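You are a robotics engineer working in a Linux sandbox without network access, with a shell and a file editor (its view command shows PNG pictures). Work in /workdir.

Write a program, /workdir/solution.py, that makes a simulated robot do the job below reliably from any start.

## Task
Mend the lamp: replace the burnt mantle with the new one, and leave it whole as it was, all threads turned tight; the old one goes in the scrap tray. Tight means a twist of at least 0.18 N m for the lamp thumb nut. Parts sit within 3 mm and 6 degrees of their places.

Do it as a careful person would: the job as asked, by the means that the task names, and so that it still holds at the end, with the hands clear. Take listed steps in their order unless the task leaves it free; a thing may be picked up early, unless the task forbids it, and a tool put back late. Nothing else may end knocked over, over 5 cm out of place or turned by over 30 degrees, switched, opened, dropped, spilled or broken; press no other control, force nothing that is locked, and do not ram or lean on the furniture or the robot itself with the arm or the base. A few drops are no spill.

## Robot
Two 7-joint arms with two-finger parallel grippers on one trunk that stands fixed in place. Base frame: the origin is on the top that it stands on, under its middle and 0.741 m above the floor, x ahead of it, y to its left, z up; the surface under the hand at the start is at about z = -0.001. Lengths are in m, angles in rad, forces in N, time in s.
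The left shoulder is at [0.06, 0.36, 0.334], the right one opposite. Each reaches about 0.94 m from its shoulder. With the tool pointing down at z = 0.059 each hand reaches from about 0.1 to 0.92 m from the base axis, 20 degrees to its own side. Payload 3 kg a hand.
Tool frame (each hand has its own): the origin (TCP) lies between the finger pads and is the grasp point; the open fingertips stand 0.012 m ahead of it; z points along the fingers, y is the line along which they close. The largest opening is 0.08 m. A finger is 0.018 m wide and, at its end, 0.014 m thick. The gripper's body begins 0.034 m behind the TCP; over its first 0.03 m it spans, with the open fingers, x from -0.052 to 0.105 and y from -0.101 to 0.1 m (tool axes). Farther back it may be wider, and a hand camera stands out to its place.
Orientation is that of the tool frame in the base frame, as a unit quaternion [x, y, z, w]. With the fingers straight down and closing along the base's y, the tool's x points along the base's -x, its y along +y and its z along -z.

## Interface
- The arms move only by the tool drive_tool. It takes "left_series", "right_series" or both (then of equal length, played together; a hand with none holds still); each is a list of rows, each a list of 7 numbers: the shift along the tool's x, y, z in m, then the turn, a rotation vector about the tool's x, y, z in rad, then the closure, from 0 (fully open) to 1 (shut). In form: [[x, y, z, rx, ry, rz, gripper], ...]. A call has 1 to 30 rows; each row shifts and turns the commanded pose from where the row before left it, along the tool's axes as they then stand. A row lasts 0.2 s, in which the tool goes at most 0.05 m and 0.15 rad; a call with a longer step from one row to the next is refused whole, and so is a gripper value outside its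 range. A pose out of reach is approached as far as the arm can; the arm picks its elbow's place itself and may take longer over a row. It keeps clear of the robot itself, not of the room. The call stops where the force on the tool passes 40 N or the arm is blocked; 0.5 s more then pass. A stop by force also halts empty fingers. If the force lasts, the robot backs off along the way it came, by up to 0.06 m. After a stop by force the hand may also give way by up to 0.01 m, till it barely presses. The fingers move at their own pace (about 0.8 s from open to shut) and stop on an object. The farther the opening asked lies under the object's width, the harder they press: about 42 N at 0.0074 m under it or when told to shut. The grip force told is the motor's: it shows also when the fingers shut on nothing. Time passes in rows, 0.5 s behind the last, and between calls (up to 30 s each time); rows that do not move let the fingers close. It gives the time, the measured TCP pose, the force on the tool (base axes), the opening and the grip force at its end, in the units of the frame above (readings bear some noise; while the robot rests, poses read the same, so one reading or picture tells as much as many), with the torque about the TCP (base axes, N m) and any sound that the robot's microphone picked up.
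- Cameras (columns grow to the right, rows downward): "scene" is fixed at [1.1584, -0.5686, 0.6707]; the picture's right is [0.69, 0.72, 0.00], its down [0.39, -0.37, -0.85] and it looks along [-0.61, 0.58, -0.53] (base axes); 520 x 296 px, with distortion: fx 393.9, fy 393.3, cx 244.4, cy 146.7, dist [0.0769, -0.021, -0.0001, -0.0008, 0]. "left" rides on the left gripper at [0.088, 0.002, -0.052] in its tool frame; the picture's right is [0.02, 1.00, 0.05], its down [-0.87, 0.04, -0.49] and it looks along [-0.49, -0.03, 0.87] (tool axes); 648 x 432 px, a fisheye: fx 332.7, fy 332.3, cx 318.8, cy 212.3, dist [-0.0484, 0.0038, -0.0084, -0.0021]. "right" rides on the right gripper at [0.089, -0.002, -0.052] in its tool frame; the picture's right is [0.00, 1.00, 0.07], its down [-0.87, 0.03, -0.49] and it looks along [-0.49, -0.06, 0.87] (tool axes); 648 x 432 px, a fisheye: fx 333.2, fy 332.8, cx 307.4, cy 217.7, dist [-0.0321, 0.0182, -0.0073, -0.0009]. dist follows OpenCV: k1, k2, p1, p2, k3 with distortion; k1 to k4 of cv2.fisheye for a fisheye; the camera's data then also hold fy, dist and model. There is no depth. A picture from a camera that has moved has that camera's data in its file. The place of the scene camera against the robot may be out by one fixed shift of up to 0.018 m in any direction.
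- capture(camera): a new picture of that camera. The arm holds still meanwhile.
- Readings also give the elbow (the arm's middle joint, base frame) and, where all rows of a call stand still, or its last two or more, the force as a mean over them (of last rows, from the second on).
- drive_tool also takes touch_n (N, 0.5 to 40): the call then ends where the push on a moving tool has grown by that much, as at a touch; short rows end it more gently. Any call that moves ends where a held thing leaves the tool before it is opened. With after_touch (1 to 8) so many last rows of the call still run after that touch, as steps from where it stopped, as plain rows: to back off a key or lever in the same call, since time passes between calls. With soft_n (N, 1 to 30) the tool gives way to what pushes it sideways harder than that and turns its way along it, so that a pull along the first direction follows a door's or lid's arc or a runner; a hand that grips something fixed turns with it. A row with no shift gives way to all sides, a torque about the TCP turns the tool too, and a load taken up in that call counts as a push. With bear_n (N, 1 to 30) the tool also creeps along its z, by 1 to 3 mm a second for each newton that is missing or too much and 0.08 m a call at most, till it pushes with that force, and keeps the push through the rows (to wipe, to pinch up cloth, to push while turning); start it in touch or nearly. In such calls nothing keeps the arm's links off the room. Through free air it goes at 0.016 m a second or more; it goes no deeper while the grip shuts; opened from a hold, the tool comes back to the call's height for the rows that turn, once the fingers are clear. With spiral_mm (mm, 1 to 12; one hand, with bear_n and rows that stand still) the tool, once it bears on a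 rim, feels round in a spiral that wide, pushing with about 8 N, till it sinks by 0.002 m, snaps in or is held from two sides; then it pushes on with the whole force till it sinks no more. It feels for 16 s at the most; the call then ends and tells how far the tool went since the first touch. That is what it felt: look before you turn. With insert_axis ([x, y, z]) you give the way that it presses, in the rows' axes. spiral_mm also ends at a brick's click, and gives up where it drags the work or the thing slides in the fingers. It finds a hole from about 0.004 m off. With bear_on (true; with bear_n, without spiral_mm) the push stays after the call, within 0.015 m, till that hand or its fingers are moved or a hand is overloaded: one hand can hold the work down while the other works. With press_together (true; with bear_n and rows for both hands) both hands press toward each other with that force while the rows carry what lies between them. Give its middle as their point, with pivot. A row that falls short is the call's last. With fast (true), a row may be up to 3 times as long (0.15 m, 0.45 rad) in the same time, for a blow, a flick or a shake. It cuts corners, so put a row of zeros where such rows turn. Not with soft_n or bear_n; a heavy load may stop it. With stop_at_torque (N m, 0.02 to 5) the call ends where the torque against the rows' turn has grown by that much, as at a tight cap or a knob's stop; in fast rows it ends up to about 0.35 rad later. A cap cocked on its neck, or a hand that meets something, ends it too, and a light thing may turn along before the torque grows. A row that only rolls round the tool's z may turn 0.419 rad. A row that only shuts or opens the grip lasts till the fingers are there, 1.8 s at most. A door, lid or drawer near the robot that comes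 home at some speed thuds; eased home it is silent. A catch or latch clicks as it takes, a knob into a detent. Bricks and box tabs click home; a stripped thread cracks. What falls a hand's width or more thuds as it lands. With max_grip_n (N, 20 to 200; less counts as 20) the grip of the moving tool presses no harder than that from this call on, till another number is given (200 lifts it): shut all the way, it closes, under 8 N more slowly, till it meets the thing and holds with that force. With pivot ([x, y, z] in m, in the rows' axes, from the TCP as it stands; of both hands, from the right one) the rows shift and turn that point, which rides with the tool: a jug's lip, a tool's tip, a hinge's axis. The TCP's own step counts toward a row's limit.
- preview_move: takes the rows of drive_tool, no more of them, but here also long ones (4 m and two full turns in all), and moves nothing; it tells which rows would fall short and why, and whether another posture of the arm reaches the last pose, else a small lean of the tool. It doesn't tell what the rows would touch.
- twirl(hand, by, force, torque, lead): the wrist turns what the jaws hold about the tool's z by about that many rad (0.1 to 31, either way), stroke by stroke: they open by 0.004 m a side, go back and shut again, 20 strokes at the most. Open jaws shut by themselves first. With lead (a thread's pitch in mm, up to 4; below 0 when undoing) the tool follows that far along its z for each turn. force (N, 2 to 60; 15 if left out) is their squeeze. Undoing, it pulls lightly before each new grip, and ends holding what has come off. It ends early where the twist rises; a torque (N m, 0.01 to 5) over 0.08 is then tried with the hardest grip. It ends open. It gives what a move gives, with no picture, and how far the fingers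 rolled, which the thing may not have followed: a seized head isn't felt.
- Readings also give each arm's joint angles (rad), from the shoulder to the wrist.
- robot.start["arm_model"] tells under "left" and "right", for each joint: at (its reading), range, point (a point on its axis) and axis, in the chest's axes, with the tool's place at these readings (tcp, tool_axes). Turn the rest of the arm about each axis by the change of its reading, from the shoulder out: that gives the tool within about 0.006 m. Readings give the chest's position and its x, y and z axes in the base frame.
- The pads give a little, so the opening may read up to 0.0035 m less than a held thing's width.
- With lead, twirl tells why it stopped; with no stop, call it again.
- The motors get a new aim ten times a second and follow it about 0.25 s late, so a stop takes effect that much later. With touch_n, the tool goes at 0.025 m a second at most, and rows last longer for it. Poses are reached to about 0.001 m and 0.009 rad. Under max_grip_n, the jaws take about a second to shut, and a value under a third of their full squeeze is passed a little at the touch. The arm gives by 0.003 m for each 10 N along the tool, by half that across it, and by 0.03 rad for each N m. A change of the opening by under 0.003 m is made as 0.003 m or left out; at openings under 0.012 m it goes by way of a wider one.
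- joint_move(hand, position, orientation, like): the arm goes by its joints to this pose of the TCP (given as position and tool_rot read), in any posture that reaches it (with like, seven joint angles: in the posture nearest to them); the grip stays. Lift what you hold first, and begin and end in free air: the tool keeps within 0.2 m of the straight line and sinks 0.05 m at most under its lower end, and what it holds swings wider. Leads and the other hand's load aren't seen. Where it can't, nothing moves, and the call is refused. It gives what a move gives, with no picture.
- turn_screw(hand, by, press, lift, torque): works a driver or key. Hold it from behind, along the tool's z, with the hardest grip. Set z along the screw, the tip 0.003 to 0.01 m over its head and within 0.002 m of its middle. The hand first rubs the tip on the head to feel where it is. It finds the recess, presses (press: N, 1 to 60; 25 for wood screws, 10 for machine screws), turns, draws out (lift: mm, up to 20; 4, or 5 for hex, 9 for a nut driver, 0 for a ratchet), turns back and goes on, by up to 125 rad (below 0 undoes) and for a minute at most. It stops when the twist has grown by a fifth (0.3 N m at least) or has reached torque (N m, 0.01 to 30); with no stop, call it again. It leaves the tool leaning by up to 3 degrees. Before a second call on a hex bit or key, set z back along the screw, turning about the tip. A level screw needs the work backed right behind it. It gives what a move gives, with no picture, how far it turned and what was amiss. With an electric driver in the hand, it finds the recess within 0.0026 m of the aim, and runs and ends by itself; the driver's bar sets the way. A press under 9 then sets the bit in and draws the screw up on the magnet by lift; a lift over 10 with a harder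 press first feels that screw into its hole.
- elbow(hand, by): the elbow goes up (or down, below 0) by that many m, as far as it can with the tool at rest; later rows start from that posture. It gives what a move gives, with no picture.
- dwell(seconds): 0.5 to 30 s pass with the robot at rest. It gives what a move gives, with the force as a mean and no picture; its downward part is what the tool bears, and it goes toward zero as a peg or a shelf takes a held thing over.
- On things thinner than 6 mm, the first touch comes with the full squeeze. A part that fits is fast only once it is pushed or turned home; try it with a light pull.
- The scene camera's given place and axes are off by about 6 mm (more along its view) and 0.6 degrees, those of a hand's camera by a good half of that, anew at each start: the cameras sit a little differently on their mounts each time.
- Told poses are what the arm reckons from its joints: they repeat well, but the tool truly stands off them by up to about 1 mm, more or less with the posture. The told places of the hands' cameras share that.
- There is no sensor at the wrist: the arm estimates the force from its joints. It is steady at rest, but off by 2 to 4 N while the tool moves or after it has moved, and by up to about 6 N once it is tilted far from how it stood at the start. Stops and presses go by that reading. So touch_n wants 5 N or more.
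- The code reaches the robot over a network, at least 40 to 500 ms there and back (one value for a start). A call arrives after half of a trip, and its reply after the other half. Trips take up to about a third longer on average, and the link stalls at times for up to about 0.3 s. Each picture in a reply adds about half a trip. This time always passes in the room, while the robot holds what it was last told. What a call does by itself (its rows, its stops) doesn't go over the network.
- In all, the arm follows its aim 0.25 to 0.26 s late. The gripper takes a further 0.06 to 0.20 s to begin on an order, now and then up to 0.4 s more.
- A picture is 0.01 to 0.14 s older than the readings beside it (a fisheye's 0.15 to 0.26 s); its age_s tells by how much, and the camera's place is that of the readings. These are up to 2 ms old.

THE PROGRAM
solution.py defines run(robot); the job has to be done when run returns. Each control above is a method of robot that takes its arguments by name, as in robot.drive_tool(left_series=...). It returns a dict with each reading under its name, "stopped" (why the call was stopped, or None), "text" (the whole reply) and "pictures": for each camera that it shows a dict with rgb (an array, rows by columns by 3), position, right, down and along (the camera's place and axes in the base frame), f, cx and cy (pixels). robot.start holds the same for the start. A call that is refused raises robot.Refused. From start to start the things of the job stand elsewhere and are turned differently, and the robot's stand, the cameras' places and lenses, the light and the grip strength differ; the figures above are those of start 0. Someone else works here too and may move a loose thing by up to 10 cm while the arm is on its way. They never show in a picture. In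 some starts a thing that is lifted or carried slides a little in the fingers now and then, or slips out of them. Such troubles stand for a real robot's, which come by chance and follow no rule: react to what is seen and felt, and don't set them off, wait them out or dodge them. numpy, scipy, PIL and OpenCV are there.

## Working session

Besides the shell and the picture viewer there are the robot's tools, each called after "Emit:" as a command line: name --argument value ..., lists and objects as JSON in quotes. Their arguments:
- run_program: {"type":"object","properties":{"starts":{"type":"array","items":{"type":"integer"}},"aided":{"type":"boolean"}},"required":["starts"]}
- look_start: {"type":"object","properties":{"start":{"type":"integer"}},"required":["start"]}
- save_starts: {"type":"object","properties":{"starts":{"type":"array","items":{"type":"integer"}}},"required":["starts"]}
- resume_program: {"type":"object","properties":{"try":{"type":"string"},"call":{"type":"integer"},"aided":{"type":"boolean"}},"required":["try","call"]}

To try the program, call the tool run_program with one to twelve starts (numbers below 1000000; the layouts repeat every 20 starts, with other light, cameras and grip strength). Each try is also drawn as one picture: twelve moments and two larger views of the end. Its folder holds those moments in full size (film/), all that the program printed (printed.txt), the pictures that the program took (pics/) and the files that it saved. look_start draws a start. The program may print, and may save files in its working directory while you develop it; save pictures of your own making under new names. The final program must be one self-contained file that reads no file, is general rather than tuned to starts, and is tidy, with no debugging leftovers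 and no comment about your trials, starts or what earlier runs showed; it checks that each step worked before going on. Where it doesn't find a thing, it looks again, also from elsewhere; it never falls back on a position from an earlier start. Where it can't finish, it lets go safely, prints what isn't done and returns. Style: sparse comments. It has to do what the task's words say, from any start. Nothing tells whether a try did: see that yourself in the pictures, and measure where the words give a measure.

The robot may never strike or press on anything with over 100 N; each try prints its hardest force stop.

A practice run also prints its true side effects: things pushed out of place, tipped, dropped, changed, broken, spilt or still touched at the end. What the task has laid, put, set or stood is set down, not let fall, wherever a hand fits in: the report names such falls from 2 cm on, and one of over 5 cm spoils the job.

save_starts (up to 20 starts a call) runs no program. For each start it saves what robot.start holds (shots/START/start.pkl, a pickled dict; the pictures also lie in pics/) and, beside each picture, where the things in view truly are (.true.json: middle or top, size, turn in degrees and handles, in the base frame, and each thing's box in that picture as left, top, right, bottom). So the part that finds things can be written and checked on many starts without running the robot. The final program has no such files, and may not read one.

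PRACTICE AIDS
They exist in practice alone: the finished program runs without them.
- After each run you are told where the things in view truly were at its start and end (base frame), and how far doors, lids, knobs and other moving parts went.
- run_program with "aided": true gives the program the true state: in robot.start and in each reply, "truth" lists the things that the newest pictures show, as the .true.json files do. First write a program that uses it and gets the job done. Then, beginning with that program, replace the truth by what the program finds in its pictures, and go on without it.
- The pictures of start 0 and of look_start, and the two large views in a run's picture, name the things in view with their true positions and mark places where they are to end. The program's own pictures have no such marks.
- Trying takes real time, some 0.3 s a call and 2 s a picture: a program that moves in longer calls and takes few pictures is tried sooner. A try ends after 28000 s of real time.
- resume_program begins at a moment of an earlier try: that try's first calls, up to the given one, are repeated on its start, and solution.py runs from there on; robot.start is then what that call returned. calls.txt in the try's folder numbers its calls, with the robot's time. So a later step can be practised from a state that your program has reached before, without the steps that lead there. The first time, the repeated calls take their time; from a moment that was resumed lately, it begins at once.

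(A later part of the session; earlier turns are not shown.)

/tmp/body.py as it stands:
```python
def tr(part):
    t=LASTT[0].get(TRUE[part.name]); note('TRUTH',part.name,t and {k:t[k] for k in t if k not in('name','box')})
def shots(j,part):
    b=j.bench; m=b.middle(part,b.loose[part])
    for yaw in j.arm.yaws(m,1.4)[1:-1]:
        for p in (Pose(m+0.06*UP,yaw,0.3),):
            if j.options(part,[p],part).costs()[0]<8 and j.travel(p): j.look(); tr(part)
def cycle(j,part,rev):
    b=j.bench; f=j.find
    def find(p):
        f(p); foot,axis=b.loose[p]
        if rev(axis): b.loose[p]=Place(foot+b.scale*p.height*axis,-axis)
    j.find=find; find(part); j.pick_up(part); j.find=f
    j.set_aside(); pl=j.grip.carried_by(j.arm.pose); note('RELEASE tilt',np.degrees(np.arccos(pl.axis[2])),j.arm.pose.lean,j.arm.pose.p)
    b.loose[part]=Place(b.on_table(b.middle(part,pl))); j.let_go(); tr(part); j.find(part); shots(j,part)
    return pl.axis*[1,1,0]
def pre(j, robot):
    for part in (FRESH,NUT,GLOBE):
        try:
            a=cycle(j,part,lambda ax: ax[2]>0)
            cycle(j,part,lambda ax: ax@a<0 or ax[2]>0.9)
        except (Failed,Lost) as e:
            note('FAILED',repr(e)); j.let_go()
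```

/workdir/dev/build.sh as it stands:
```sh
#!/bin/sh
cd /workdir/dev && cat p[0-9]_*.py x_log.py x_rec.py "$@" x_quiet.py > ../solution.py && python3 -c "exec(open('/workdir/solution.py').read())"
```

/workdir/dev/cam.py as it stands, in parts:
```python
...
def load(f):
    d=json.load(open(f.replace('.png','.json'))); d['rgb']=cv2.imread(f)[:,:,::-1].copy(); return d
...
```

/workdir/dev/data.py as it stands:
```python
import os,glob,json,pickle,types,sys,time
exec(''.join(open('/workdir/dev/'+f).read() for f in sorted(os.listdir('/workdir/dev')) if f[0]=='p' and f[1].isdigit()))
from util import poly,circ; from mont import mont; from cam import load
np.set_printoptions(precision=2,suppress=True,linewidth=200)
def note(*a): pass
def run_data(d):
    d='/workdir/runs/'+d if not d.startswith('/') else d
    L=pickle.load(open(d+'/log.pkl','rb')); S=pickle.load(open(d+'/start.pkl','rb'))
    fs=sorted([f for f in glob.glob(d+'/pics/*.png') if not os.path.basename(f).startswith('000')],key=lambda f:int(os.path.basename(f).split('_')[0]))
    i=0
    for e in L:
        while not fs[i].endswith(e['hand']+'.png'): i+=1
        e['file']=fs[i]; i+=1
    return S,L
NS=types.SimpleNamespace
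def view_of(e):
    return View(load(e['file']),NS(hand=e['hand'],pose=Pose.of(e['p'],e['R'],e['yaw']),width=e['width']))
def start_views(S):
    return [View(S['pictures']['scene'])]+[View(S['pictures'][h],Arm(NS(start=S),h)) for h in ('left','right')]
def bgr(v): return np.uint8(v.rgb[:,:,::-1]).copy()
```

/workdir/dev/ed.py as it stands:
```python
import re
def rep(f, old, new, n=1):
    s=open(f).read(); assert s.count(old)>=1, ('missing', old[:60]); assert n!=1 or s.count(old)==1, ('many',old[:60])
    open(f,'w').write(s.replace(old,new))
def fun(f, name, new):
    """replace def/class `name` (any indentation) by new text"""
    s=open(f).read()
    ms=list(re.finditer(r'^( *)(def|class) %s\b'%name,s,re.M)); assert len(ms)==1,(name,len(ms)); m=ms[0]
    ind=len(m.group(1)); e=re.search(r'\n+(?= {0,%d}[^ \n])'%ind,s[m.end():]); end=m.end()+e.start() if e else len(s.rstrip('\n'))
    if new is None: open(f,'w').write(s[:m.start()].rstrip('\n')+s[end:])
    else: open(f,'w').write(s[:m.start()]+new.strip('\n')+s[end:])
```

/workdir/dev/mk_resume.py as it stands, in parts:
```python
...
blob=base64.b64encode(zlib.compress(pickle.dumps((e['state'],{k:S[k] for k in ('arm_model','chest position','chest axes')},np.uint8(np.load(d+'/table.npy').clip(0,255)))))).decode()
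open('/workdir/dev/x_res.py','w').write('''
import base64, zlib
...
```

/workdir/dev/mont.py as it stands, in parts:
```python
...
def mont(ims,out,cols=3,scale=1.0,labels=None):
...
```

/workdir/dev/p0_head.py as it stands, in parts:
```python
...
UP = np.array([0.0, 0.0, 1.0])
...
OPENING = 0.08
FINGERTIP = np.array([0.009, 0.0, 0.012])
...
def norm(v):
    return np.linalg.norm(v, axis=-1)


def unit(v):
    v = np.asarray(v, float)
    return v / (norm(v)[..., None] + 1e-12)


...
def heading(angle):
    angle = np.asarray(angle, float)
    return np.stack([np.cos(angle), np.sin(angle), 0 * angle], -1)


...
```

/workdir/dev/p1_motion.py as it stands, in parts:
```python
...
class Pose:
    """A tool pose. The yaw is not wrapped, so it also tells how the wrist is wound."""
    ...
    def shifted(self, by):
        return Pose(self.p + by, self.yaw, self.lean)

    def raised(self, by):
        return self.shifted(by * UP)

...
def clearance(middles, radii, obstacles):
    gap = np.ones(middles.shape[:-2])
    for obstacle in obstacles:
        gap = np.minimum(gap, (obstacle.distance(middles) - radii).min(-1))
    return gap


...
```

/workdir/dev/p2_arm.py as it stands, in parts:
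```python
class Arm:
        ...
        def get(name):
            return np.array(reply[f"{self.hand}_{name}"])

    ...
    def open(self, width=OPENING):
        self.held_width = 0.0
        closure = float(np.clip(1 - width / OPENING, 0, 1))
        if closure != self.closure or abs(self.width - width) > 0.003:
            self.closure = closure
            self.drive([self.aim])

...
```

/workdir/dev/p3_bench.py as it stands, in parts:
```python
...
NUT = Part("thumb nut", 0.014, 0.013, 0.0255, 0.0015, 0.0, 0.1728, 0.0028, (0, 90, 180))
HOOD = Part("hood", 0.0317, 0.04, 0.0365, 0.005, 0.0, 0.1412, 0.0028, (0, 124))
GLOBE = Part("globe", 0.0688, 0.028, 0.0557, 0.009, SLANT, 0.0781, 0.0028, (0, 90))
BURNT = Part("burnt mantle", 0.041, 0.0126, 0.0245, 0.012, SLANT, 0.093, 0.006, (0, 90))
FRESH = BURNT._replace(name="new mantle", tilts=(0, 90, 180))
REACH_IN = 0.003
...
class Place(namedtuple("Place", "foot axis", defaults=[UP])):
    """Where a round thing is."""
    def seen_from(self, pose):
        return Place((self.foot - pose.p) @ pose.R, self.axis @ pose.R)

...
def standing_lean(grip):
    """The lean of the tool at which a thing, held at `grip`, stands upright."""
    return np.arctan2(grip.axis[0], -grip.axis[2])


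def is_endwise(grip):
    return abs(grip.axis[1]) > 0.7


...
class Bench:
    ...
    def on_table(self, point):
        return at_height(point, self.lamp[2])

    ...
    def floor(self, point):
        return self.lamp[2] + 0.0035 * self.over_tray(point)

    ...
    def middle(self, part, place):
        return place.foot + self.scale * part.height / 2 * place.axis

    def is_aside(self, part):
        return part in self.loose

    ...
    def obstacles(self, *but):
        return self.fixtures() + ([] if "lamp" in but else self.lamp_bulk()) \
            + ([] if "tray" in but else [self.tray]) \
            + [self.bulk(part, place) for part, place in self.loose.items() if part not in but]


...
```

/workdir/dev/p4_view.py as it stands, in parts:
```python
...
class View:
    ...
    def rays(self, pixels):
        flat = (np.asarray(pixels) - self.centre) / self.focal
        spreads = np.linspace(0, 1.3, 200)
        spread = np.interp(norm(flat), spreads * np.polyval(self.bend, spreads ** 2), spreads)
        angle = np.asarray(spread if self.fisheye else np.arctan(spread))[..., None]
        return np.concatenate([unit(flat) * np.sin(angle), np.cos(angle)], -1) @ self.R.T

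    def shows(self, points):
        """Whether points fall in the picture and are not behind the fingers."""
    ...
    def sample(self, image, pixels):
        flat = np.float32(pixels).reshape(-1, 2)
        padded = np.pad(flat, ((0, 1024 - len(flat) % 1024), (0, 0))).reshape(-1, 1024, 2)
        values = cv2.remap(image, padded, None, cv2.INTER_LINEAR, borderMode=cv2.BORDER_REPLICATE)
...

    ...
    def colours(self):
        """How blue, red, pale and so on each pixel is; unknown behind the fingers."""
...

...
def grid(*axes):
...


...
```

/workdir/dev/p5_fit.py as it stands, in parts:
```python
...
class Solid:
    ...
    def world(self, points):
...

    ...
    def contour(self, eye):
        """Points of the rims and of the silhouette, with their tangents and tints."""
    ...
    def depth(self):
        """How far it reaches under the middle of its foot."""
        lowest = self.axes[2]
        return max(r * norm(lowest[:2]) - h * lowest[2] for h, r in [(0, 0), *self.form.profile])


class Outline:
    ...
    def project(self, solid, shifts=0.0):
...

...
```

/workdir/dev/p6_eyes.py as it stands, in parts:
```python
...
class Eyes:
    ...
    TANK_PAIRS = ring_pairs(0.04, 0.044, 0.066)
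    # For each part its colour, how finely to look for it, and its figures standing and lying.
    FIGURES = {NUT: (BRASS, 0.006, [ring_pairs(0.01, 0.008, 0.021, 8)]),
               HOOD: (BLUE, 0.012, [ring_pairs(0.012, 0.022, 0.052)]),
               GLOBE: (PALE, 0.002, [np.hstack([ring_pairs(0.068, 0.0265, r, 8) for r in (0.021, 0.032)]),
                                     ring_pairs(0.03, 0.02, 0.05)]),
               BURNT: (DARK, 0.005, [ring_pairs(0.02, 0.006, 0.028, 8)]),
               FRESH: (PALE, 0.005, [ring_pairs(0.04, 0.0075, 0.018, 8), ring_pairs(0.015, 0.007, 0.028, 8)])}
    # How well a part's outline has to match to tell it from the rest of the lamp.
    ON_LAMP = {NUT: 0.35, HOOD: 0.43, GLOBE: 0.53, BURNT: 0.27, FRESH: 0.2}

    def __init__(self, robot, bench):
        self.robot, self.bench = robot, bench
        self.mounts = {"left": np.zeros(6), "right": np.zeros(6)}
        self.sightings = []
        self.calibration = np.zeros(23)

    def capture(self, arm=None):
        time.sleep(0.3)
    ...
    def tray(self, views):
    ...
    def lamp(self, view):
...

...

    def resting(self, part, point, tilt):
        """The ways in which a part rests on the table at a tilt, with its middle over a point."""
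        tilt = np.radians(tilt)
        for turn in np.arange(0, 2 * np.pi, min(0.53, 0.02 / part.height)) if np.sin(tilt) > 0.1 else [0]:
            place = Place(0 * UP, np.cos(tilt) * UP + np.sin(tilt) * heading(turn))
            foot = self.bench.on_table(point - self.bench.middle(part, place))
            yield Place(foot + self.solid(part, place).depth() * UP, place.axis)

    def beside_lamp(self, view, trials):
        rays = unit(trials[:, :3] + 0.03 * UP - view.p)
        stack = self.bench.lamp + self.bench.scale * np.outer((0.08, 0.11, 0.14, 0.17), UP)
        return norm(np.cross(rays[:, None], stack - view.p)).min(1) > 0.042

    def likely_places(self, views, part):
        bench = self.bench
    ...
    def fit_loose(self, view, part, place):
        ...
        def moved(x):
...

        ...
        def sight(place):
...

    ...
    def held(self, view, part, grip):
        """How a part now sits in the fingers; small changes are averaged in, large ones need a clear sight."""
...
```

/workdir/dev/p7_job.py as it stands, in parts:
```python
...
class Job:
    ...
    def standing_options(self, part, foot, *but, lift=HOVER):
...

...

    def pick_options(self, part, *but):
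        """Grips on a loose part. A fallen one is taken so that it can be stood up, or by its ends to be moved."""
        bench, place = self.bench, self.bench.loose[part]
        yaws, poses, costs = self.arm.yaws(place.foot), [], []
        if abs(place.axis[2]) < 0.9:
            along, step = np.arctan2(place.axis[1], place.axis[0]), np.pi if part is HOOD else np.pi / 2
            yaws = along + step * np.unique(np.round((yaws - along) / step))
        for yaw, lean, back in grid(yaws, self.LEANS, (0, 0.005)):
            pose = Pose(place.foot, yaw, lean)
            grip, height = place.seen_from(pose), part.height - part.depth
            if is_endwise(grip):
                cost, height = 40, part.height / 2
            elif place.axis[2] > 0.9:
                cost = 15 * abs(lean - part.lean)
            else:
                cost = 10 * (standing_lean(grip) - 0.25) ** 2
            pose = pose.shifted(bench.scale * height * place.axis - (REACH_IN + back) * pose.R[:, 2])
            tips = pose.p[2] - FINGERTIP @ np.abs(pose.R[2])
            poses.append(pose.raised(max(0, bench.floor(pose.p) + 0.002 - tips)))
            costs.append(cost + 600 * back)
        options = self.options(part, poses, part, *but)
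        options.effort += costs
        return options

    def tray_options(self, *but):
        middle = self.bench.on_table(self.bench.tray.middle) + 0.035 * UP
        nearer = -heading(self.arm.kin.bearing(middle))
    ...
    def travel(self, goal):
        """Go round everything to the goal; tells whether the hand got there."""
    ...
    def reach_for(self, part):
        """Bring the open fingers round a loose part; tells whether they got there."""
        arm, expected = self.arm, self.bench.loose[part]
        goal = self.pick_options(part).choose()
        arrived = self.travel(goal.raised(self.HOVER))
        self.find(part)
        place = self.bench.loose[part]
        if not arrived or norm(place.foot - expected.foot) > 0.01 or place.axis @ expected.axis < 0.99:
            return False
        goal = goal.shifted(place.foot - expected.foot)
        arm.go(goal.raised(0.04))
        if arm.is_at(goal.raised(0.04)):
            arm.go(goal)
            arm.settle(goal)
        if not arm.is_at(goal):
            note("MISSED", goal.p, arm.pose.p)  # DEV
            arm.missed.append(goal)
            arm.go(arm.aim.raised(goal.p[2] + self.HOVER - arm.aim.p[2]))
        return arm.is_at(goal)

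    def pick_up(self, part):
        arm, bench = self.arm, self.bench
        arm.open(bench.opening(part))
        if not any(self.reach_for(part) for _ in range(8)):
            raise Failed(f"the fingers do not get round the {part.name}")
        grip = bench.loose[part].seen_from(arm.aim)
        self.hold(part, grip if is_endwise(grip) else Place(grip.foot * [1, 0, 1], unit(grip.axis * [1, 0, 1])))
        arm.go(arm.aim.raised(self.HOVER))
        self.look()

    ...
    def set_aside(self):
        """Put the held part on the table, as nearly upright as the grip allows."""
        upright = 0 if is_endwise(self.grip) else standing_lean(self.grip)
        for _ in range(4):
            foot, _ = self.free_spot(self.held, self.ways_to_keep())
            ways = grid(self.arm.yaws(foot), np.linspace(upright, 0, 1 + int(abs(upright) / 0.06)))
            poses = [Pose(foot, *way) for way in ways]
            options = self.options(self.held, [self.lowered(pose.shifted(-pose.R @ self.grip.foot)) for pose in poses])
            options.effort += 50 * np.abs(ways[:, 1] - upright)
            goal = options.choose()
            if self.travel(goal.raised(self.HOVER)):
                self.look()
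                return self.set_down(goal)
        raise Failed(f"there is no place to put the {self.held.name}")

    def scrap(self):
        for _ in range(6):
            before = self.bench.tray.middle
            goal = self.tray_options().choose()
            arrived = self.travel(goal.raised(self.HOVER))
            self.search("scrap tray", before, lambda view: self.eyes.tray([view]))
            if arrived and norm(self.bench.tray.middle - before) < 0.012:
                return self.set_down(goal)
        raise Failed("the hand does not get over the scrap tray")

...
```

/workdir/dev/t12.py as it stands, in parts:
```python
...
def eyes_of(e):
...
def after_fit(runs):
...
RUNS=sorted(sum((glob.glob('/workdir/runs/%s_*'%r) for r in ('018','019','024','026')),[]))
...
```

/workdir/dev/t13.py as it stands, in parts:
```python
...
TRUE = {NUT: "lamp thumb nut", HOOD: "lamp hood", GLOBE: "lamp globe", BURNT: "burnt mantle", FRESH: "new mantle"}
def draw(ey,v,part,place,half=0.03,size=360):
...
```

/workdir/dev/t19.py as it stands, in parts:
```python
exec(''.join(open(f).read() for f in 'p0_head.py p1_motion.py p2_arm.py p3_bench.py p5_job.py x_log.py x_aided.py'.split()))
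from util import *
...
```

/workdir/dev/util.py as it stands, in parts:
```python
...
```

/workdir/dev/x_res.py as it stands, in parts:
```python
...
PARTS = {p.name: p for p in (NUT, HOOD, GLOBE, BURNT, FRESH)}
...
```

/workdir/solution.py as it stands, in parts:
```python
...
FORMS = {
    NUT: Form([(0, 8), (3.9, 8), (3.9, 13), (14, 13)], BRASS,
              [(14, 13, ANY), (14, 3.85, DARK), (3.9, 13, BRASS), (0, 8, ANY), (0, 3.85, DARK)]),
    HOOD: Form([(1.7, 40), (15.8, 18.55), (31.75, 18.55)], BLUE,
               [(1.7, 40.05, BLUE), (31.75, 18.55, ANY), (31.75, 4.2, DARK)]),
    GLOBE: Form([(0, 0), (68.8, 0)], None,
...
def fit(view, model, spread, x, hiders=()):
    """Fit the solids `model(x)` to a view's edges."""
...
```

```bash
cd /workdir/dev && cat > /tmp/e.py <<'E'
import sys; sys.path.insert(0,'/workdir/dev')
from ed import *
rep('p5_fit.py','for h, r in [(0, 0), *self.form.profile])','for h, r, *_ in [(0, 0), *self.form.rims])')
E
python3 /tmp/e.py; cat > /tmp/c5.py <<'E'
from t13 import *
S,L=run_data('028_start301'); E={e['n']:e for e in L}
ey,v=eyes_of(E[216]); r=v.rays(np.array([191*1.8,108*1.8])); m=v.p+r*(0.028-v.p[2])/r[2]; print(1e3*m)
ims=[];lab=[]
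for n in range(210,240,2):
    ey,v=eyes_of(E[n])
    if not v.shows(m): continue
    ss=[ey.fit_loose(v,GLOBE,p) for p in ey.resting(GLOBE,m,90)]; s=max(ss,key=score_of); s2=ey.fit_loose(v,GLOBE,s.place)
    print(n,np.sort([x.score for x in ss])[::-1][:5],'%.2f'%s2.score,1e3*ey.bench.middle(GLOBE,s.place),s.place.axis); ims.append(draw(ey,v,GLOBE,s.place,0.06,270)); lab.append(n)
mont(ims[:12],'/tmp/a.png',4,1,lab)
E
./py /tmp/c5.py
```

```text
[520.94  39.    28.  ]
210 [0.31 0.25 0.23 0.19 0.18] 0.32 [517.32  36.62  29.63] [ 0.91 -0.41  0.  ]
212 [0.38 0.36 0.31 0.2  0.2 ] 0.41 [517.97  37.14  29.68] [ 0.92 -0.4   0.  ]
214 [0.37 0.37 0.32 0.28 0.18] 0.37 [519.09  38.48  29.81] [-0.94  0.35  0.  ]
216 [0.34 0.3  0.28 0.27 0.17] 0.37 [517.06  38.73  30.39] [ 0.92 -0.39  0.  ]
218 [0.23 0.23 0.21 0.2  0.12] 0.34 [516.78  35.17  30.05] [ 0.91 -0.41  0.  ]
220 [0.24 0.19 0.19 0.15 0.12] 0.25 [524.14  50.94  29.65] [-0.91  0.41  0.  ]
222 [0.31 0.28 0.28 0.25 0.21] 0.36 [517.2   36.93  29.72] [ 0.92 -0.4   0.  ]
226 [0.31 0.28 0.26 0.2  0.16] 0.35 [517.85  37.06  29.67] [ 0.92 -0.4   0.  ]
228 [0.3  0.28 0.23 0.19 0.13] 0.30 [518.1   43.31  29.93] [ 0.91 -0.41  0.  ]
230 [0.35 0.33 0.31 0.27 0.17] 0.35 [516.42  39.6   30.33] [ 0.92 -0.39  0.  ]
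232 [0.36 0.35 0.33 0.22 0.22] 0.37 [520.29  39.01  29.73] [-0.94  0.34  0.  ]
234 [0.4  0.32 0.3  0.27 0.17] 0.40 [518.21  38.55  29.99] [ 0.93 -0.38  0.  ]
236 [0.25 0.24 0.24 0.21 0.16] 0.31 [519.34  38.12  29.89] [-0.96  0.29  0.  ]
238 [0.27 0.25 0.23 0.19 0.15] 0.30 [518.06  37.35  29.74] [ 0.92 -0.4   0.  ]
```

View /tmp/a.png

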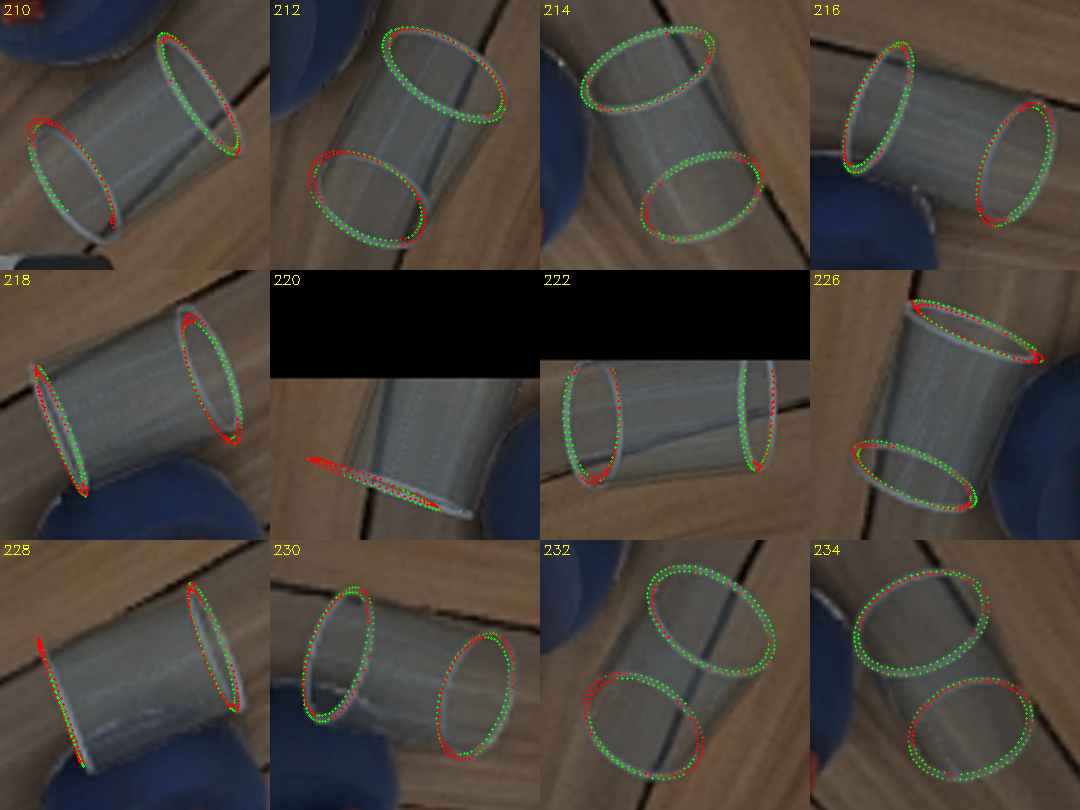

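```bash
cd /workdir/dev && cat > t15.py <<'E'
from t13 import *
from multiprocessing import Pool
def stands_out(self, view, part, place):
    solid = self.solid(part, place)
    pixels = view.project(solid.world(solid.contour(view.p)[0]))
    hull = cv2.convexHull(np.float32(pixels))[:, 0]
    middle = view.project(self.bench.middle(part,place))
    inner, outer = (view.sample(view.colours[self.FIGURES[part][0]], middle + k * (hull - middle)) for k in (0.6, 1.4))
    return np.nan_to_num(np.tanh(inner - outer)).mean()
def one(a):
    d,name,n=a; part=PARTS[name]; S,L=run_data(d); e=[x for x in L if x['n']==n][0]
    ey,v=eyes_of(e); b=ey.bench; t=e['T'].get(TRUE[part]); m=np.array(t['centre']) if t else np.array([0.5175,0.0375,0.03])
    b.loose[part]=Place(b.on_table(m+[0.05,0.08,0])); out=[]
    for p in ey.likely_places([v],part):
        s=ey.fit_loose(v,part,p); mm=b.middle(part,s.place); ray=unit(mm-v.p)
        out.append([s.score,stands_out(ey,v,part,s.place),norm(mm-m),s.place.axis[2],norm(np.cross(ray,b.lamp+0.05*UP-v.p)),clearance(mm[None],0,b.obstacles('tray',*b.loose)),norm(m-v.p),*(mm-b.lamp)[:2]])
    return a,np.array(out)
if __name__=='__main__':
    jobs=[('029_start301',FRESH.name,n) for n in (21,23,28)]+[('029_start301',NUT.name,n) for n in (85,87,89,91,93,95)]+[('028_start301',GLOBE.name,n) for n in (210,212,214,216,218,226,232,234)]
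    rng=np.random.default_rng(0)
    for d in RUNS:
        S,L=run_data(d)
        if not any(e['T'] for e in L): continue
        part=[NUT,HOOD,GLOBE,FRESH][len(jobs)%4]
        ok=[e for e in L if e['hand']!='scene' and e['state']['tray'] and not e['held'] and part.name in e['state']['loose'] and TRUE[part] in e['T'] and e['T'][TRUE[part]]['centre'][2]<0.06 and 0.25<norm(e['p']-e['T'][TRUE[part]]['centre'])<0.4]
        ok=[e for e in ok if view_of(e).shows(np.array(e['T'][TRUE[part]]['centre'])+0.04*heading(np.arange(6))).all()]
        if ok and len(jobs)<45: jobs.append((d,part.name,ok[rng.integers(len(ok))]['n']))
    with Pool(2) as P: pickle.dump(P.map(one,jobs,1),open('/tmp/t15.pkl','wb'))
E
time ./py t15.py; cat > /tmp/s.py <<'E'
import pickle,numpy as np
np.set_printoptions(precision=2,suppress=True,linewidth=220)
for a,o in sorted(pickle.load(open('/tmp/t15.pkl','rb')),key=lambda x:x[0][1]):
    s=o[:,0]+0.5*o[:,1]; near=o[:,2]<0.012; far=(o[:,2]>0.04)&(o[:,4]>0.07)&(o[:,5]>0)
    g=o[np.argmax(s-9*~near)]; b=o[np.argmax(s-9*~far)]; w=o[np.argmax(s-9*(near|(o[:,2]>0.04)))]
    print(a[0][-3:],a[1][:5],a[2],'d%.2f'%g[6],'T %.2f'%(near.any()*(g[0]+0.5*g[1])),g[[0,1,3]],'| F %.2f'%(b[0]+0.5*b[1]),b[[0,1,3,7,8]],'| W %.2f'%(w[0]+0.5*w[1]),w[2:4])
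E
./py /tmp/s.py
```

```text
301 globe 210 d0.43 T 0.63 [0.31 0.64 0.  ] | F 0.38 [ 0.13  0.5   0.   -0.17 -0.05] | W 0.42 [0.01 0.  ]
301 globe 212 d0.41 T 0.77 [0.4  0.74 0.  ] | F 0.64 [0.15 0.97 0.   0.22 0.17] | W 0.52 [0.02 0.  ]
301 globe 214 d0.44 T 0.69 [0.36 0.65 0.  ] | F 0.61 [0.19 0.83 0.   0.22 0.18] | W 0.40 [0.01 0.  ]
301 globe 216 d0.44 T 0.74 [0.38 0.72 0.  ] | F 0.65 [0.17 0.95 0.   0.24 0.18] | W 0.53 [0.01 0.  ]
301 globe 218 d0.41 T 0.72 [0.34 0.75 0.  ] | F 0.33 [ 0.11  0.44  0.   -0.17 -0.15] | W 0.56 [0.01 0.  ]
301 globe 226 d0.41 T 0.74 [0.31 0.86 0.  ] | F 0.26 [0.08 0.36 0.   0.01 0.1 ] | W 0.54 [0.02 0.  ]
301 globe 232 d0.47 T 0.65 [0.35 0.6  0.  ] | F 0.52 [0.06 0.92 0.   0.21 0.16] | W 0.47 [0.03 0.  ]
301 globe 234 d0.53 T 0.42 [0.16 0.53 0.  ] | F 0.60 [0.16 0.88 0.   0.21 0.18] | W 0.41 [0.02 1.  ]
204 globe 212 d0.32 T 0.66 [0.6  0.11 1.  ] | F 0.38 [0.06 0.63 1.   0.09 0.33] | W 0.38 [0.02 0.  ]
209 globe 184 d0.35 T 0.68 [0.56 0.24 1.  ] | F 0.57 [ 0.08  0.96  0.   -0.13  0.27] | W 0.50 [0.03 0.  ]
215 globe 211 d0.33 T 0.68 [0.6  0.17 1.  ] | F 0.34 [ 0.08  0.53  0.   -0.24  0.14] | W 0.27 [0.02 0.  ]
237 globe 198 d0.41 T 0.56 [0.54 0.04 1.  ] | F 0.57 [ 0.11  0.91  0.   -0.38  0.1 ] | W 0.38 [0.01 0.  ]
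237 globe 239 d0.39 T 0.55 [ 0.59 -0.09  1.  ] | F 0.59 [ 0.13  0.93  0.   -0.37  0.09] | W 0.33 [0.02 0.  ]
203 hood 206 d0.35 T 1.18 [0.72 0.91 1.  ] | F 0.10 [ 0.1  -0.   -0.56  0.24  0.01] | W 0.51 [ 0.04 -0.56]
208 hood 141 d0.40 T 1.16 [0.7  0.92 1.  ] | F 0.22 [ 0.22  0.   -0.56  0.2   0.26] | W 0.70 [ 0.01 -0.56]
217 hood 223 d0.34 T 1.07 [0.69 0.75 1.  ] | F 0.62 [ 0.31  0.61 -0.56  0.02  0.26] | W 0.66 [ 0.01 -0.56]
231 hood 159 d0.37 T 1.18 [0.73 0.92 1.  ] | F 0.17 [ 0.17  0.   -0.56  0.24  0.17] | W 0.83 [ 0.01 -0.56]
219 hood 262 d0.35 T 1.20 [0.74 0.92 1.  ] | F 0.14 [ 0.14  0.   -0.56  0.1   0.26] | W 0.80 [ 0.02 -0.56]
301 new m 21 d0.16 T 0.87 [0.49 0.76 0.  ] | F 0.33 [ 0.24  0.17  0.   -0.04  0.23] | W 0.52 [0.01 1.  ]
301 new m 23 d0.39 T 1.04 [0.59 0.9  0.  ] | F 0.62 [0.24 0.76 0.   0.23 0.15] | W 0.62 [0.01 1.  ]
301 new m 28 d0.15 T 0.93 [0.53 0.8  0.  ] | F 0.41 [ 0.23  0.37  0.   -0.24  0.02] | W 0.33 [0.03 0.  ]
205 new m 23 d0.31 T 0.90 [0.66 0.49 1.  ] | F 0.49 [0.18 0.61 0.   0.21 0.2 ] | W 0.52 [0.03 0.  ]
210 new m 14 d0.39 T 0.99 [0.64 0.7  1.  ] | F 0.55 [ 0.32  0.46  0.    0.33 -0.32] | W 0.61 [0.02 0.  ]
216 new m 23 d0.39 T 0.89 [0.59 0.6  1.  ] | F 0.33 [ 0.25  0.16  0.   -0.35 -0.16] | W 0.56 [0.02 0.  ]
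239 new m 22 d0.40 T 0.78 [ 0.53  0.5  -1.  ] | F 0.52 [ 0.26  0.51  0.   -0.29  0.25] | W 0.56 [0.02 0.  ]
239 new m 185 d0.38 T 0.86 [0.61 0.51 1.  ] | F 0.54 [ 0.25  0.58  0.   -0.42  0.25] | W 0.64 [0.02 0.  ]
301 thumb 85 d0.15 T 0.63 [0.25 0.75 0.  ] | F 0.28 [0.15 0.27 0.   0.07 0.01] | W 0.63 [0. 0.]
301 thumb 87 d0.39 T 0.83 [0.36 0.95 0.  ] | F 0.39 [0.26 0.27 0.   0.25 0.11] | W 0.83 [0. 0.]
301 thumb 89 d0.39 T 0.68 [0.21 0.93 0.  ] | F 0.47 [0.35 0.24 0.   0.2  0.21] | W 0.12 [0.01 0.  ]
301 thumb 91 d0.39 T 0.81 [0.38 0.86 0.  ] | F 0.41 [0.25 0.32 0.   0.31 0.19] | W 0.81 [0. 0.]
301 thumb 93 d0.39 T 0.84 [0.38 0.91 0.  ] | F 0.41 [0.23 0.37 0.   0.21 0.16] | W 0.84 [0. 0.]
301 thumb 95 d0.38 T 0.88 [0.43 0.89 0.  ] | F 0.31 [0.24 0.15 0.   0.08 0.02] | W 0.22 [0.01 0.  ]
206 thumb 214 d0.39 T 1.14 [0.71 0.86 1.  ] | F 0.49 [ 0.3   0.39  0.   -0.07 -0.07] | W 0.22 [0.02 0.  ]
211 thumb 168 d0.36 T 1.12 [0.66 0.91 1.  ] | F 0.38 [ 0.31  0.14  0.   -0.32  0.24] | W 0.23 [0.02 0.  ]
218 thumb 178 d0.37 T 1.11 [0.67 0.88 1.  ] | F 0.66 [ 0.33  0.66 -1.   -0.01  0.44] | W 1.11 [0. 1.]
212 thumb 274 d0.42 T 0.00 [0.19 0.34 0.  ] | F 0.34 [ 0.17  0.34  0.   -0.01  0.13] | W 0.36 [0.2 0. ]
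real	2m43.265s
user	5m13.718s
sys	0m0.914s
```

```bash
cd /workdir/dev && cat > /tmp/c6.py <<'E'
from t13 import *
S,L=run_data('029_start301'); E={e['n']:e for e in L}
ims=[];lab=[]
for n in (85,87,89,91,93,95):
    ey,v=eyes_of(E[n]); m=np.array([0.5843,0.113,0.0137]); ax=unit([0.92,0.39,0]); ey.bench.loose.pop(NUT,None)
    p=Place(m-ax*0.007*ey.bench.scale,ax)
    f=fit(v,lambda x:[ey.solid(NUT,Place(p.foot+x,ax))],(0.01,0.01,0.001),np.zeros(3)); s=ey.fit_loose(v,NUT,p)
    print(n,f.score,1e3*f.x,s.score,1e3*(s.place.foot-p.foot)); ims.append(draw(ey,v,NUT,Place(p.foot+f.x,ax),0.025,360)); lab.append(n)
mont(ims[:12],'/tmp/a.png',3,1,lab)
E
./py /tmp/c6.py
```

```text
85 0.3939079446514249 [-0.56 -0.53  0.91] 0.3938955387145846 [-0.59 -0.49  0.94]
87 0.3513760164957189 [-0.1  -0.47 -0.06] 0.35139151664265783 [-0.05 -0.56 -0.07]
89 0.23195140644051743 [ 0.02 -0.53 -0.07] 0.20681494671964767 [-0.31  0.44 -0.13]
91 0.3723386286605907 [-0.87 -0.35 -0.03] 0.3711844180696082 [-0.9  -0.39 -0.03]
93 0.37823940720958077 [-0.04  0.1  -0.08] 0.3786300649253228 [-0.05  0.11 -0.1 ]
95 0.4314368325307408 [ 0.14  0.15 -0.11] 0.43413250618644417 [ 0.17  0.1  -0.09]
```

View /tmp/a.png

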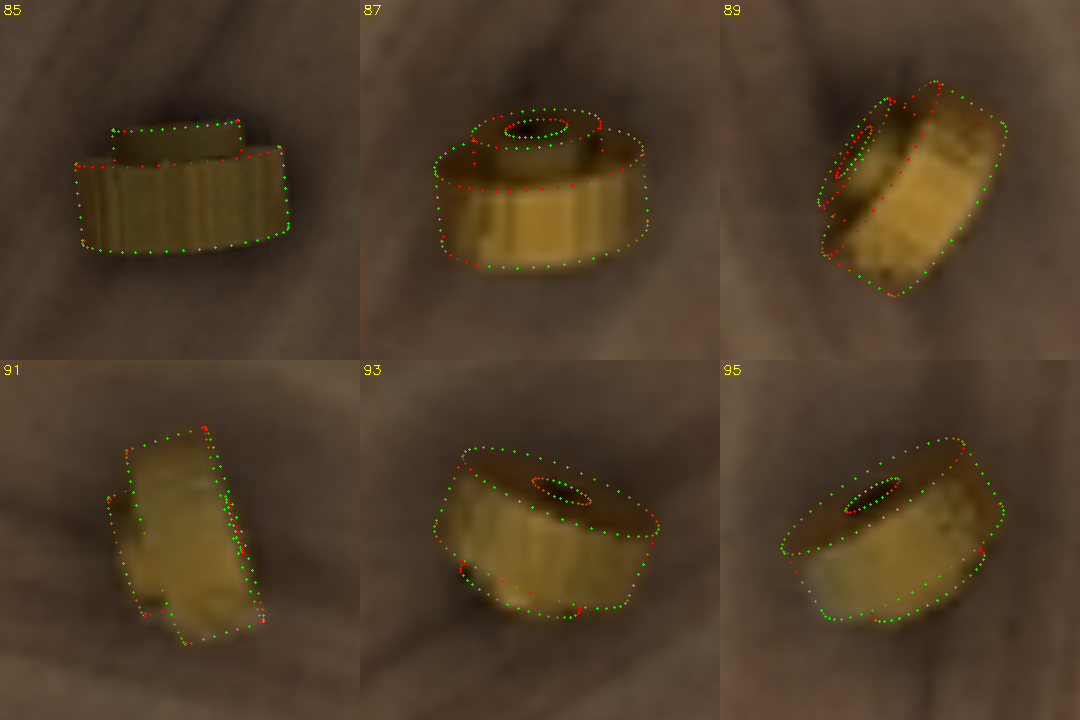

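```bash
cd /workdir/dev && cat > /tmp/e.py <<'E'
import sys; sys.path.insert(0,'/workdir/dev')
from ed import *
rep('p3_bench.py','FRESH = BURNT._replace(name="new mantle", tilts=(0, 90, 180))','FRESH = BURNT._replace(name="new mantle")\nLIKE_ENDED = (GLOBE, BURNT, FRESH)')
rep('p3_bench.py','''    def is_aside(self''','''    def reversed(self, part, place):
        return Place(place.foot + self.scale * part.height * place.axis, -place.axis)

    def is_lying(self, part):
        return part in self.loose and abs(self.loose[part].axis[2]) < 0.9

    def is_aside(self''')
fun('p3_bench.py','opening','''
    def as_gripped(self, part, pose):
        """The place of a loose part; a lying one with like ends has its top at the handier end."""
        places = [self.loose[part]]
        if part in LIKE_ENDED and self.is_lying(part):
            places.append(self.reversed(part, places[0]))
        return min(places, key=lambda place: abs(standing_lean(place.seen_from(pose)) - 0.1))

    def opening(self, part):
        return min(OPENING, self.scale * max(part.width, self.is_lying(part) * part.height) + 0.02)
''')
rep('p6_eyes.py','''    # How well a part's outline has to match to tell it from the rest of the lamp.
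    ON_LAMP = {NUT: 0.35, HOOD: 0.43, GLOBE: 0.53, BURNT: 0.27, FRESH: 0.2}
''','''    # How well a part has to match to tell it from the rest of the lamp, and from things on the table.
    ON_LAMP = {NUT: 0.35, HOOD: 0.43, GLOBE: 0.53, BURNT: 0.27, FRESH: 0.2}
    ON_TABLE = {NUT: 0.6, HOOD: 0.7, GLOBE: 0.47, BURNT: 0.62, FRESH: 0.62}
''')
fun('p6_eyes.py','resting','''
    def resting(self, part, point, tilt):
        """The ways in which a part rests on the table at a tilt, with its middle over a point."""
        tilt, turns = np.radians(tilt), np.arange(12) * np.pi / (12 if part in LIKE_ENDED else 6)
        for turn in turns if np.sin(tilt) > 0.1 else [0]:
            place = Place(0 * UP, np.cos(tilt) * UP + np.sin(tilt) * heading(turn))
            foot = self.bench.on_table(point - self.bench.middle(part, place))
            yield Place(foot + self.solid(part, place).depth() * UP, place.axis)
''')
fun('p6_eyes.py','beside_lamp','''
    def beside_lamp(self, view, trials):
        rays = unit(trials[:, :3] + 0.02 * UP - view.p)
        stack = self.bench.lamp + self.bench.scale * np.outer((0.045, 0.08, 0.11, 0.14, 0.17), UP)
        return (norm(np.cross(rays[:, None], stack - view.p)) > [0.062] + [0.042] * 4).all(1)
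''')
fun('p6_eyes.py','part','''
    def contrast(self, view, part, place):
        """How much more of its colour a part's silhouette holds than what surrounds it."""
        solid = self.solid(part, place)
        border = cv2.convexHull(np.float32(view.project(solid.world(solid.contour(view.p)[0]))))[:, 0]
        middle, colour = view.project(self.bench.middle(part, place)), view.colours[self.FIGURES[part][0]]
        inner, outer = (view.sample(colour, middle + share * (border - middle)) for share in (0.6, 1.4))
        return np.nan_to_num(np.tanh(inner - outer)).mean()

    def best_coloured(self, view, part, sights):
        """Of places with a faint outline, the one that the colours bear out."""

        def merit(sight):
            return sight.score * (1 + self.contrast(view, part, sight.place))

        places = [sight.place for sight in sorted(sights, key=merit)[-4:]]
        if part is NUT:
            places += [self.bench.reversed(part, place) for place in places]
        best = max((self.fit_loose(view, part, place) for place in places), key=merit)
        note("   faint", part.name, "%.2f %.2f" % (best.score, merit(best)), *best.place)  # DEV
        return best.place if merit(best) > self.ON_TABLE[part] else None

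    def part(self, views, part):
        """Find a loose part where it was last, or else around there, standing or fallen."""
        sights = []
        for place in self.likely_places(views, part):
            # Of several views two have to agree.
            sights.append(sorted((self.fit_loose(view, part, place) for view in views), key=score_of)[-2:][0])
            score, place = sights[-1]
            if score > (0.62 if len(views) == 1 else 0.46):
                note("   part", part.name, "%.2f" % score, *place)  # DEV
                break
        else:
            place = len(views) == 1 and self.best_coloured(views[0], part, sights)
        if place:
            self.bench.record(part, place)
        return place
''')
rep('p3_bench.py','''    def is_lying(self''','''    def record(self, part, place):
        """Note where a part is; one with like ends has toppled away from where its foot was."""
        last, self.loose[part] = self.loose.get(part, place), place
        if part in LIKE_ENDED and self.is_lying(part) and place.axis @ (self.middle(part, place) - last.foot) < 0:
            self.loose[part] = self.reversed(part, place)

    def is_lying(self''')
fun('p7_job.py','pick_options','''
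    def pick_options(self, part, *but):
        """Grips on a loose part. A fallen one is taken so that it can be stood up, or by its ends to be moved."""
        bench, (foot, axis) = self.bench, self.bench.loose[part]
        yaws, poses, costs = self.arm.yaws(foot), [], []
        if bench.is_lying(part):
            along, step = np.arctan2(axis[1], axis[0]), np.pi if part is HOOD else np.pi / 2
            yaws = along + step * np.unique(np.round((yaws - along) / step))
        for yaw, lean, back in grid(yaws, self.LEANS, (0, 0.005)):
            place = bench.as_gripped(part, Pose(foot, yaw, lean))
            pose = Pose(place.foot + bench.scale * (part.height - part.depth) * place.axis, yaw, lean)
            grip = place.seen_from(pose)
            if is_endwise(grip):
                cost, pose = 40 + 10 * abs(lean), Pose(bench.middle(part, place) + (part.radius - 0.01) * UP, yaw, lean)
            elif axis[2] > 0.9:
                cost = 15 * abs(lean - part.lean)
            else:
                cost = 10 * (standing_lean(grip) - 0.25) ** 2 + 6 * (place.axis @ axis < 0)
            pose = pose.shifted(-(REACH_IN + back) * pose.R[:, 2])
            tips = pose.p[2] - FINGERTIP @ np.abs(pose.R[2])
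            poses.append(pose.raised(max(0, bench.floor(pose.p) + 0.002 - tips)))
            costs.append(cost + 600 * back)
        options = self.options(part, poses, part, *but)
        options.effort += costs
        return options
''')
rep('p7_job.py','grip = bench.loose[part].seen_from(arm.aim)','grip = bench.as_gripped(part, arm.aim).seen_from(arm.aim)')
rep('p7_job.py','''        goal = goal.shifted(place.foot - expected.foot)
''','''        self.travel(goal.raised(self.HOVER))
        goal = goal.shifted(place.foot - expected.foot)
''')
rep('p7_job.py','''            options.effort += 50 * np.abs(ways[:, 1] - upright)
''','''            options.effort += 50 * np.abs(ways[:, 1] - upright)
            # In case it ends up lying, it should point a way that suits the next grip.
            options.effort += np.resize(self.standing_options(self.held, foot).costs().clip(max=20) / 5, len(ways))
''')
E
python3 /tmp/e.py; grep -n "over_lamp" -A12 p7_job.py | sed -n 1,16p; cat > t14.py <<'E'
from t13 import *
import data
from multiprocessing import Pool
CASES=(('029_start301',FRESH,(21,23,28,53)),('029_start301',NUT,(85,87,89,91,93,95,96)),('028_start301',GLOBE,range(210,240,2)))
def one(a):
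    d,name,n=a; part=PARTS[name]; S,L=run_data(d); e=[x for x in L if x['n']==n][0]; N=[]; data.note=lambda *a:N.append(' '.join(map(str,a[:3])))
    ey,v=eyes_of(e); b=ey.bench; t=e['T'].get(TRUE[part]); m=np.array(t['centre']) if t else np.array([0.5175,0.0375,0.03])
    b.loose[part]=Place(b.on_table(m+[0.05,0.08,0])); t0=time.process_time()
    p=ey.part([v],part)
    return '%s %d %s %s %.0fs'%(d[-3:],n,N[-1],p and (1e3*(b.middle(part,p)-m),b.loose[part].axis),time.process_time()-t0)
if __name__=='__main__':
    jobs=[(d,part.name,n) for d,part,ns in CASES for n in ns if (len(sys.argv)<2 or sys.argv[1] in part.name)]
    with Pool(2) as P: print('\n'.join(P.map(one,jobs,1)).replace('array',''))
E
time ./py t14.py
```

```text
178:    def over_lamp(self, pose_at):
179-        """Hover over the lamp until it is seen to be under the hand; gives the hand's yaw."""
180-        for _ in range(5):
181-            goal, before = pose_at(), self.bench.lamp
182-            arrived = self.travel(goal)
183-            self.find_lamp()
184-            moved = self.bench.lamp - before
185-            if norm(moved) > 0.02:
186-                self.home = self.home + moved
187-            if arrived and norm(moved) < 0.008:
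188-                return goal.yaw
189-        raise Failed("the hand does not get over the lamp")
190-
--
257:            yaw = self.over_lamp(lambda: self.above_rod(self.lamp_options(part).choose()))
258-            goal = self.at_seat(part, yaw)
301 21    faint new mantle 0.50 0.88 (([ 0.2 , -0.66,  0.66]), ([-1.  , -0.02, -0.  ])) 9s
301 23    faint new mantle 0.59 1.12 (([ 0.53, -0.82, -2.34]), ([-1.  ,  0.01,  0.  ])) 5s
301 28    faint new mantle 0.55 0.97 (([-0.83, -0.13,  0.84]), ([-1.  ,  0.04,  0.  ])) 7s
301 53    faint new mantle 0.61 1.13 (([-0.52, -0.09,  0.34]), ([-0.98, -0.18, -0.  ])) 8s
301 85    faint thumb nut 0.41 0.77 (([-0.29, -0.56,  0.84]), ([0.92, 0.38, 0.  ])) 4s
301 87    faint thumb nut 0.36 0.69 (([ 0.17, -0.4 , -0.36]), ([0.91, 0.41, 0.  ])) 4s
301 89    faint thumb nut 0.25 0.47 None 4s
301 91    faint thumb nut 0.37 0.69 (([-0.54, -0.56, -0.33]), ([0.93, 0.37, 0.  ])) 5s
301 93    faint thumb nut 0.38 0.73 (([ 0.26,  0.1 , -0.42]), ([0.92, 0.39, 0.  ])) 4s
301 95    faint thumb nut 0.43 0.82 (([ 0.46,  0.11, -0.43]), ([0.92, 0.4 , 0.  ])) 4s
301 96    faint thumb nut 0.42 0.79 (([ 0.32,  0.2 , -0.3 ]), ([0.92, 0.38, 0.  ])) 4s
301 210    faint globe 0.30 0.49 (([ 2.68,  1.19, -0.22]), ([-0.92,  0.39,  0.  ])) 10s
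301 212    faint globe 0.40 0.68 (([2.01, 0.93, 0.3 ]), ([-0.93,  0.36,  0.  ])) 9s
301 214    faint globe 0.37 0.62 (([1.71, 1.12, 0.44]), ([-0.93,  0.37,  0.  ])) 10s
301 216    faint globe 0.35 0.60 (([2.33, 1.17, 0.54]), ([-0.93,  0.38,  0.  ])) 10s
301 218    faint globe 0.35 0.59 (([ 0.5 ,  0.55, -0.7 ]), ([-0.94,  0.35,  0.  ])) 11s
301 220    faint globe 0.25 0.34 None 10s
301 222    faint globe 0.33 0.51 (([1.24, 0.95, 0.67]), ([-0.94,  0.35,  0.  ])) 11s
301 224    faint globe 0.22 0.27 None 11s
301 226    faint globe 0.36 0.66 (([2.54, 0.9 , 0.38]), ([-0.94,  0.35,  0.  ])) 10s
301 228    faint globe 0.28 0.46 None 10s
301 230    faint globe 0.32 0.50 (([1.83, 1.86, 0.47]), ([-0.92,  0.39,  0.  ])) 10s
301 232    faint globe 0.37 0.59 (([2.03, 0.71, 0.26]), ([-0.93,  0.38,  0.  ])) 10s
301 234    faint globe 0.24 0.28 None 9s
301 236    faint globe 0.32 0.59 (([ 1.29,  1.74, -0.84]), ([-0.94,  0.35,  0.  ])) 10s
301 238    faint globe 0.30 0.55 (([ 1.96,  2.21, -0.8 ]), ([-0.92,  0.38,  0.  ])) 11s
real	1m50.392s
user	3m28.680s
sys	0m0.653s
```

```bash
cd /workdir/dev && cat > /tmp/e.py <<'E'
import sys; sys.path.insert(0,'/workdir/dev')
from ed import *
rep('p7_job.py','''        if not arrived or norm(place.foot - expected.foot) > 0.01 or place.axis @ expected.axis < 0.99:
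            return False
        self.travel(goal.raised(self.HOVER))
''','''        stayed = norm(place.foot - expected.foot) < 0.01 and place.axis @ expected.axis > 0.997
        if not (arrived and stayed and self.travel(goal.raised(self.HOVER))):
            return False
''')
rep('p7_job.py','if arrived and norm(moved) < 0.008:','if arrived and norm(moved) < 0.008 and self.travel(goal):')
rep('p7_job.py','if arrived and norm(self.bench.tray.middle - before) < 0.012:','if arrived and norm(self.bench.tray.middle - before) < 0.012 and self.travel(goal.raised(self.HOVER)):')
E
python3 /tmp/e.py; cat > /tmp/c7.py <<'E'
from t13 import *
import data
OLD=[(0, 10.3), (7, 10.3), (12, 12), (20, 12.5), (29, 12), (34, 10.3), (41, 10.3)]
new=dict(FORMS); old={**FORMS, FRESH:FORMS[FRESH]._replace(profile=OLD), BURNT:FORMS[BURNT]._replace(profile=OLD)}
for d in RUNS[::2]:
    S,L=run_data(d); r=[]
    H=[e for e in L if e['held']==FRESH.name]
    if not H: continue
    A=[e for _,p,e in after_fit([d]) if p is FRESH]
    if not A: continue
    for F in (old,new):
        FORMS.update(F); N=[]; data.note=lambda *a:N.append(a)
        ey,v=eyes_of(A[0]); r+=best(ey,v,FRESH,True)
        e=H[0]; ey,v=eyes_of(e); ey.held(v,FRESH,Place(*e['grip'])); n=[a for a in N if 'held' in a[0]][0]; r+=[float(n[2]),n[3][0],n[3][2],n[4][1]]
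        e=[e for e in L if e['held']==GLOBE.name][0]; ey,v=eyes_of(e); r+=best(ey,v,BURNT,True)
    print(d[-3:],np.array(r[:8]),np.array(r[8:]))
E
./py /tmp/c7.py
```

```text
200 [ 0.42  2.45  0.76  1.09 -0.24  0.27  0.4   0.4 ] [ 0.46  2.15  0.8   1.07 -0.21  0.34  0.34 -0.94]
202 [ 0.42  0.58  0.76  2.06 -0.99  0.19  0.47  0.64] [ 0.52  0.1   0.75  2.07 -0.99  0.23  0.44 -0.72]
204 [ 0.44  1.45  0.78 -1.05  1.96  0.03  0.38 -0.45] [ 0.47  0.3   0.78 -0.91  1.97  0.49  0.41 -1.12]
206 [ 0.38  0.93  0.79  0.62 -0.48 -0.33  0.42 -0.41] [ 0.5   0.79  0.82  0.74 -0.48  0.02  0.45 -0.67]
208 [ 0.44  0.52  0.77 -0.78  0.22 -0.08  0.43 -0.08] [ 0.47  0.07  0.74 -0.67  0.24  0.31  0.44  1.25]
210 [ 0.35 -0.21  0.75 -0.15  0.   -0.36  0.36  0.51] [ 0.31  0.12  0.77 -0.1  -0.   -0.2   0.3   0.25]
217 [ 0.44 -0.38  0.81  1.82 -1.57 -0.04  0.39 -0.57] [ 0.5  -0.31  0.79  1.88 -1.58  0.09  0.41 -0.31]
216 [ 0.45  0.98  0.78  0.05 -0.2  -0.23  0.44 -0.91] [ 0.46  0.68  0.79  0.09 -0.22 -0.2   0.45 -0.47]
231 [ 0.39 -1.23  0.79  0.42 -0.48 -0.09  0.4  -1.38] [ 0.44 -1.59  0.8   0.5  -0.44  0.33  0.42 -2.3 ]
214 [ 0.42  0.44  0.76 -1.1  -0.73 -0.12  0.4   0.54] [ 0.52  0.74  0.77 -1.01 -0.75 -0.    0.42  0.9 ]
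237 [ 0.4   1.84  0.78 -1.02  0.69 -0.33  0.4  -1.62] [ 0.45  1.37  0.76 -0.99  0.69 -0.28  0.41 -1.07]
```

```bash
cd /workdir/dev && sed -n '204,212p' ../runs/028_start301/calls.txt | cut -c1-150; cp /tmp/body.py body_flip.py; cat > /tmp/body2.py <<'E'
def pre(j, robot):
    j.find(GLOBE)
    return slice(6,7)
E
./py mk_resume.py 028_start301 210 /tmp/body2.py
```

```text
204 336.0 s capture
205 336.4 s preview_move
206 338.4 s joint_move
207 339.1 s drive_tool
208 340.5 s drive_tool
209 341.7 s drive_tool
210 342.1 s capture
211 344.9 s joint_move
212 345.3 s capture
state of 210 find
```

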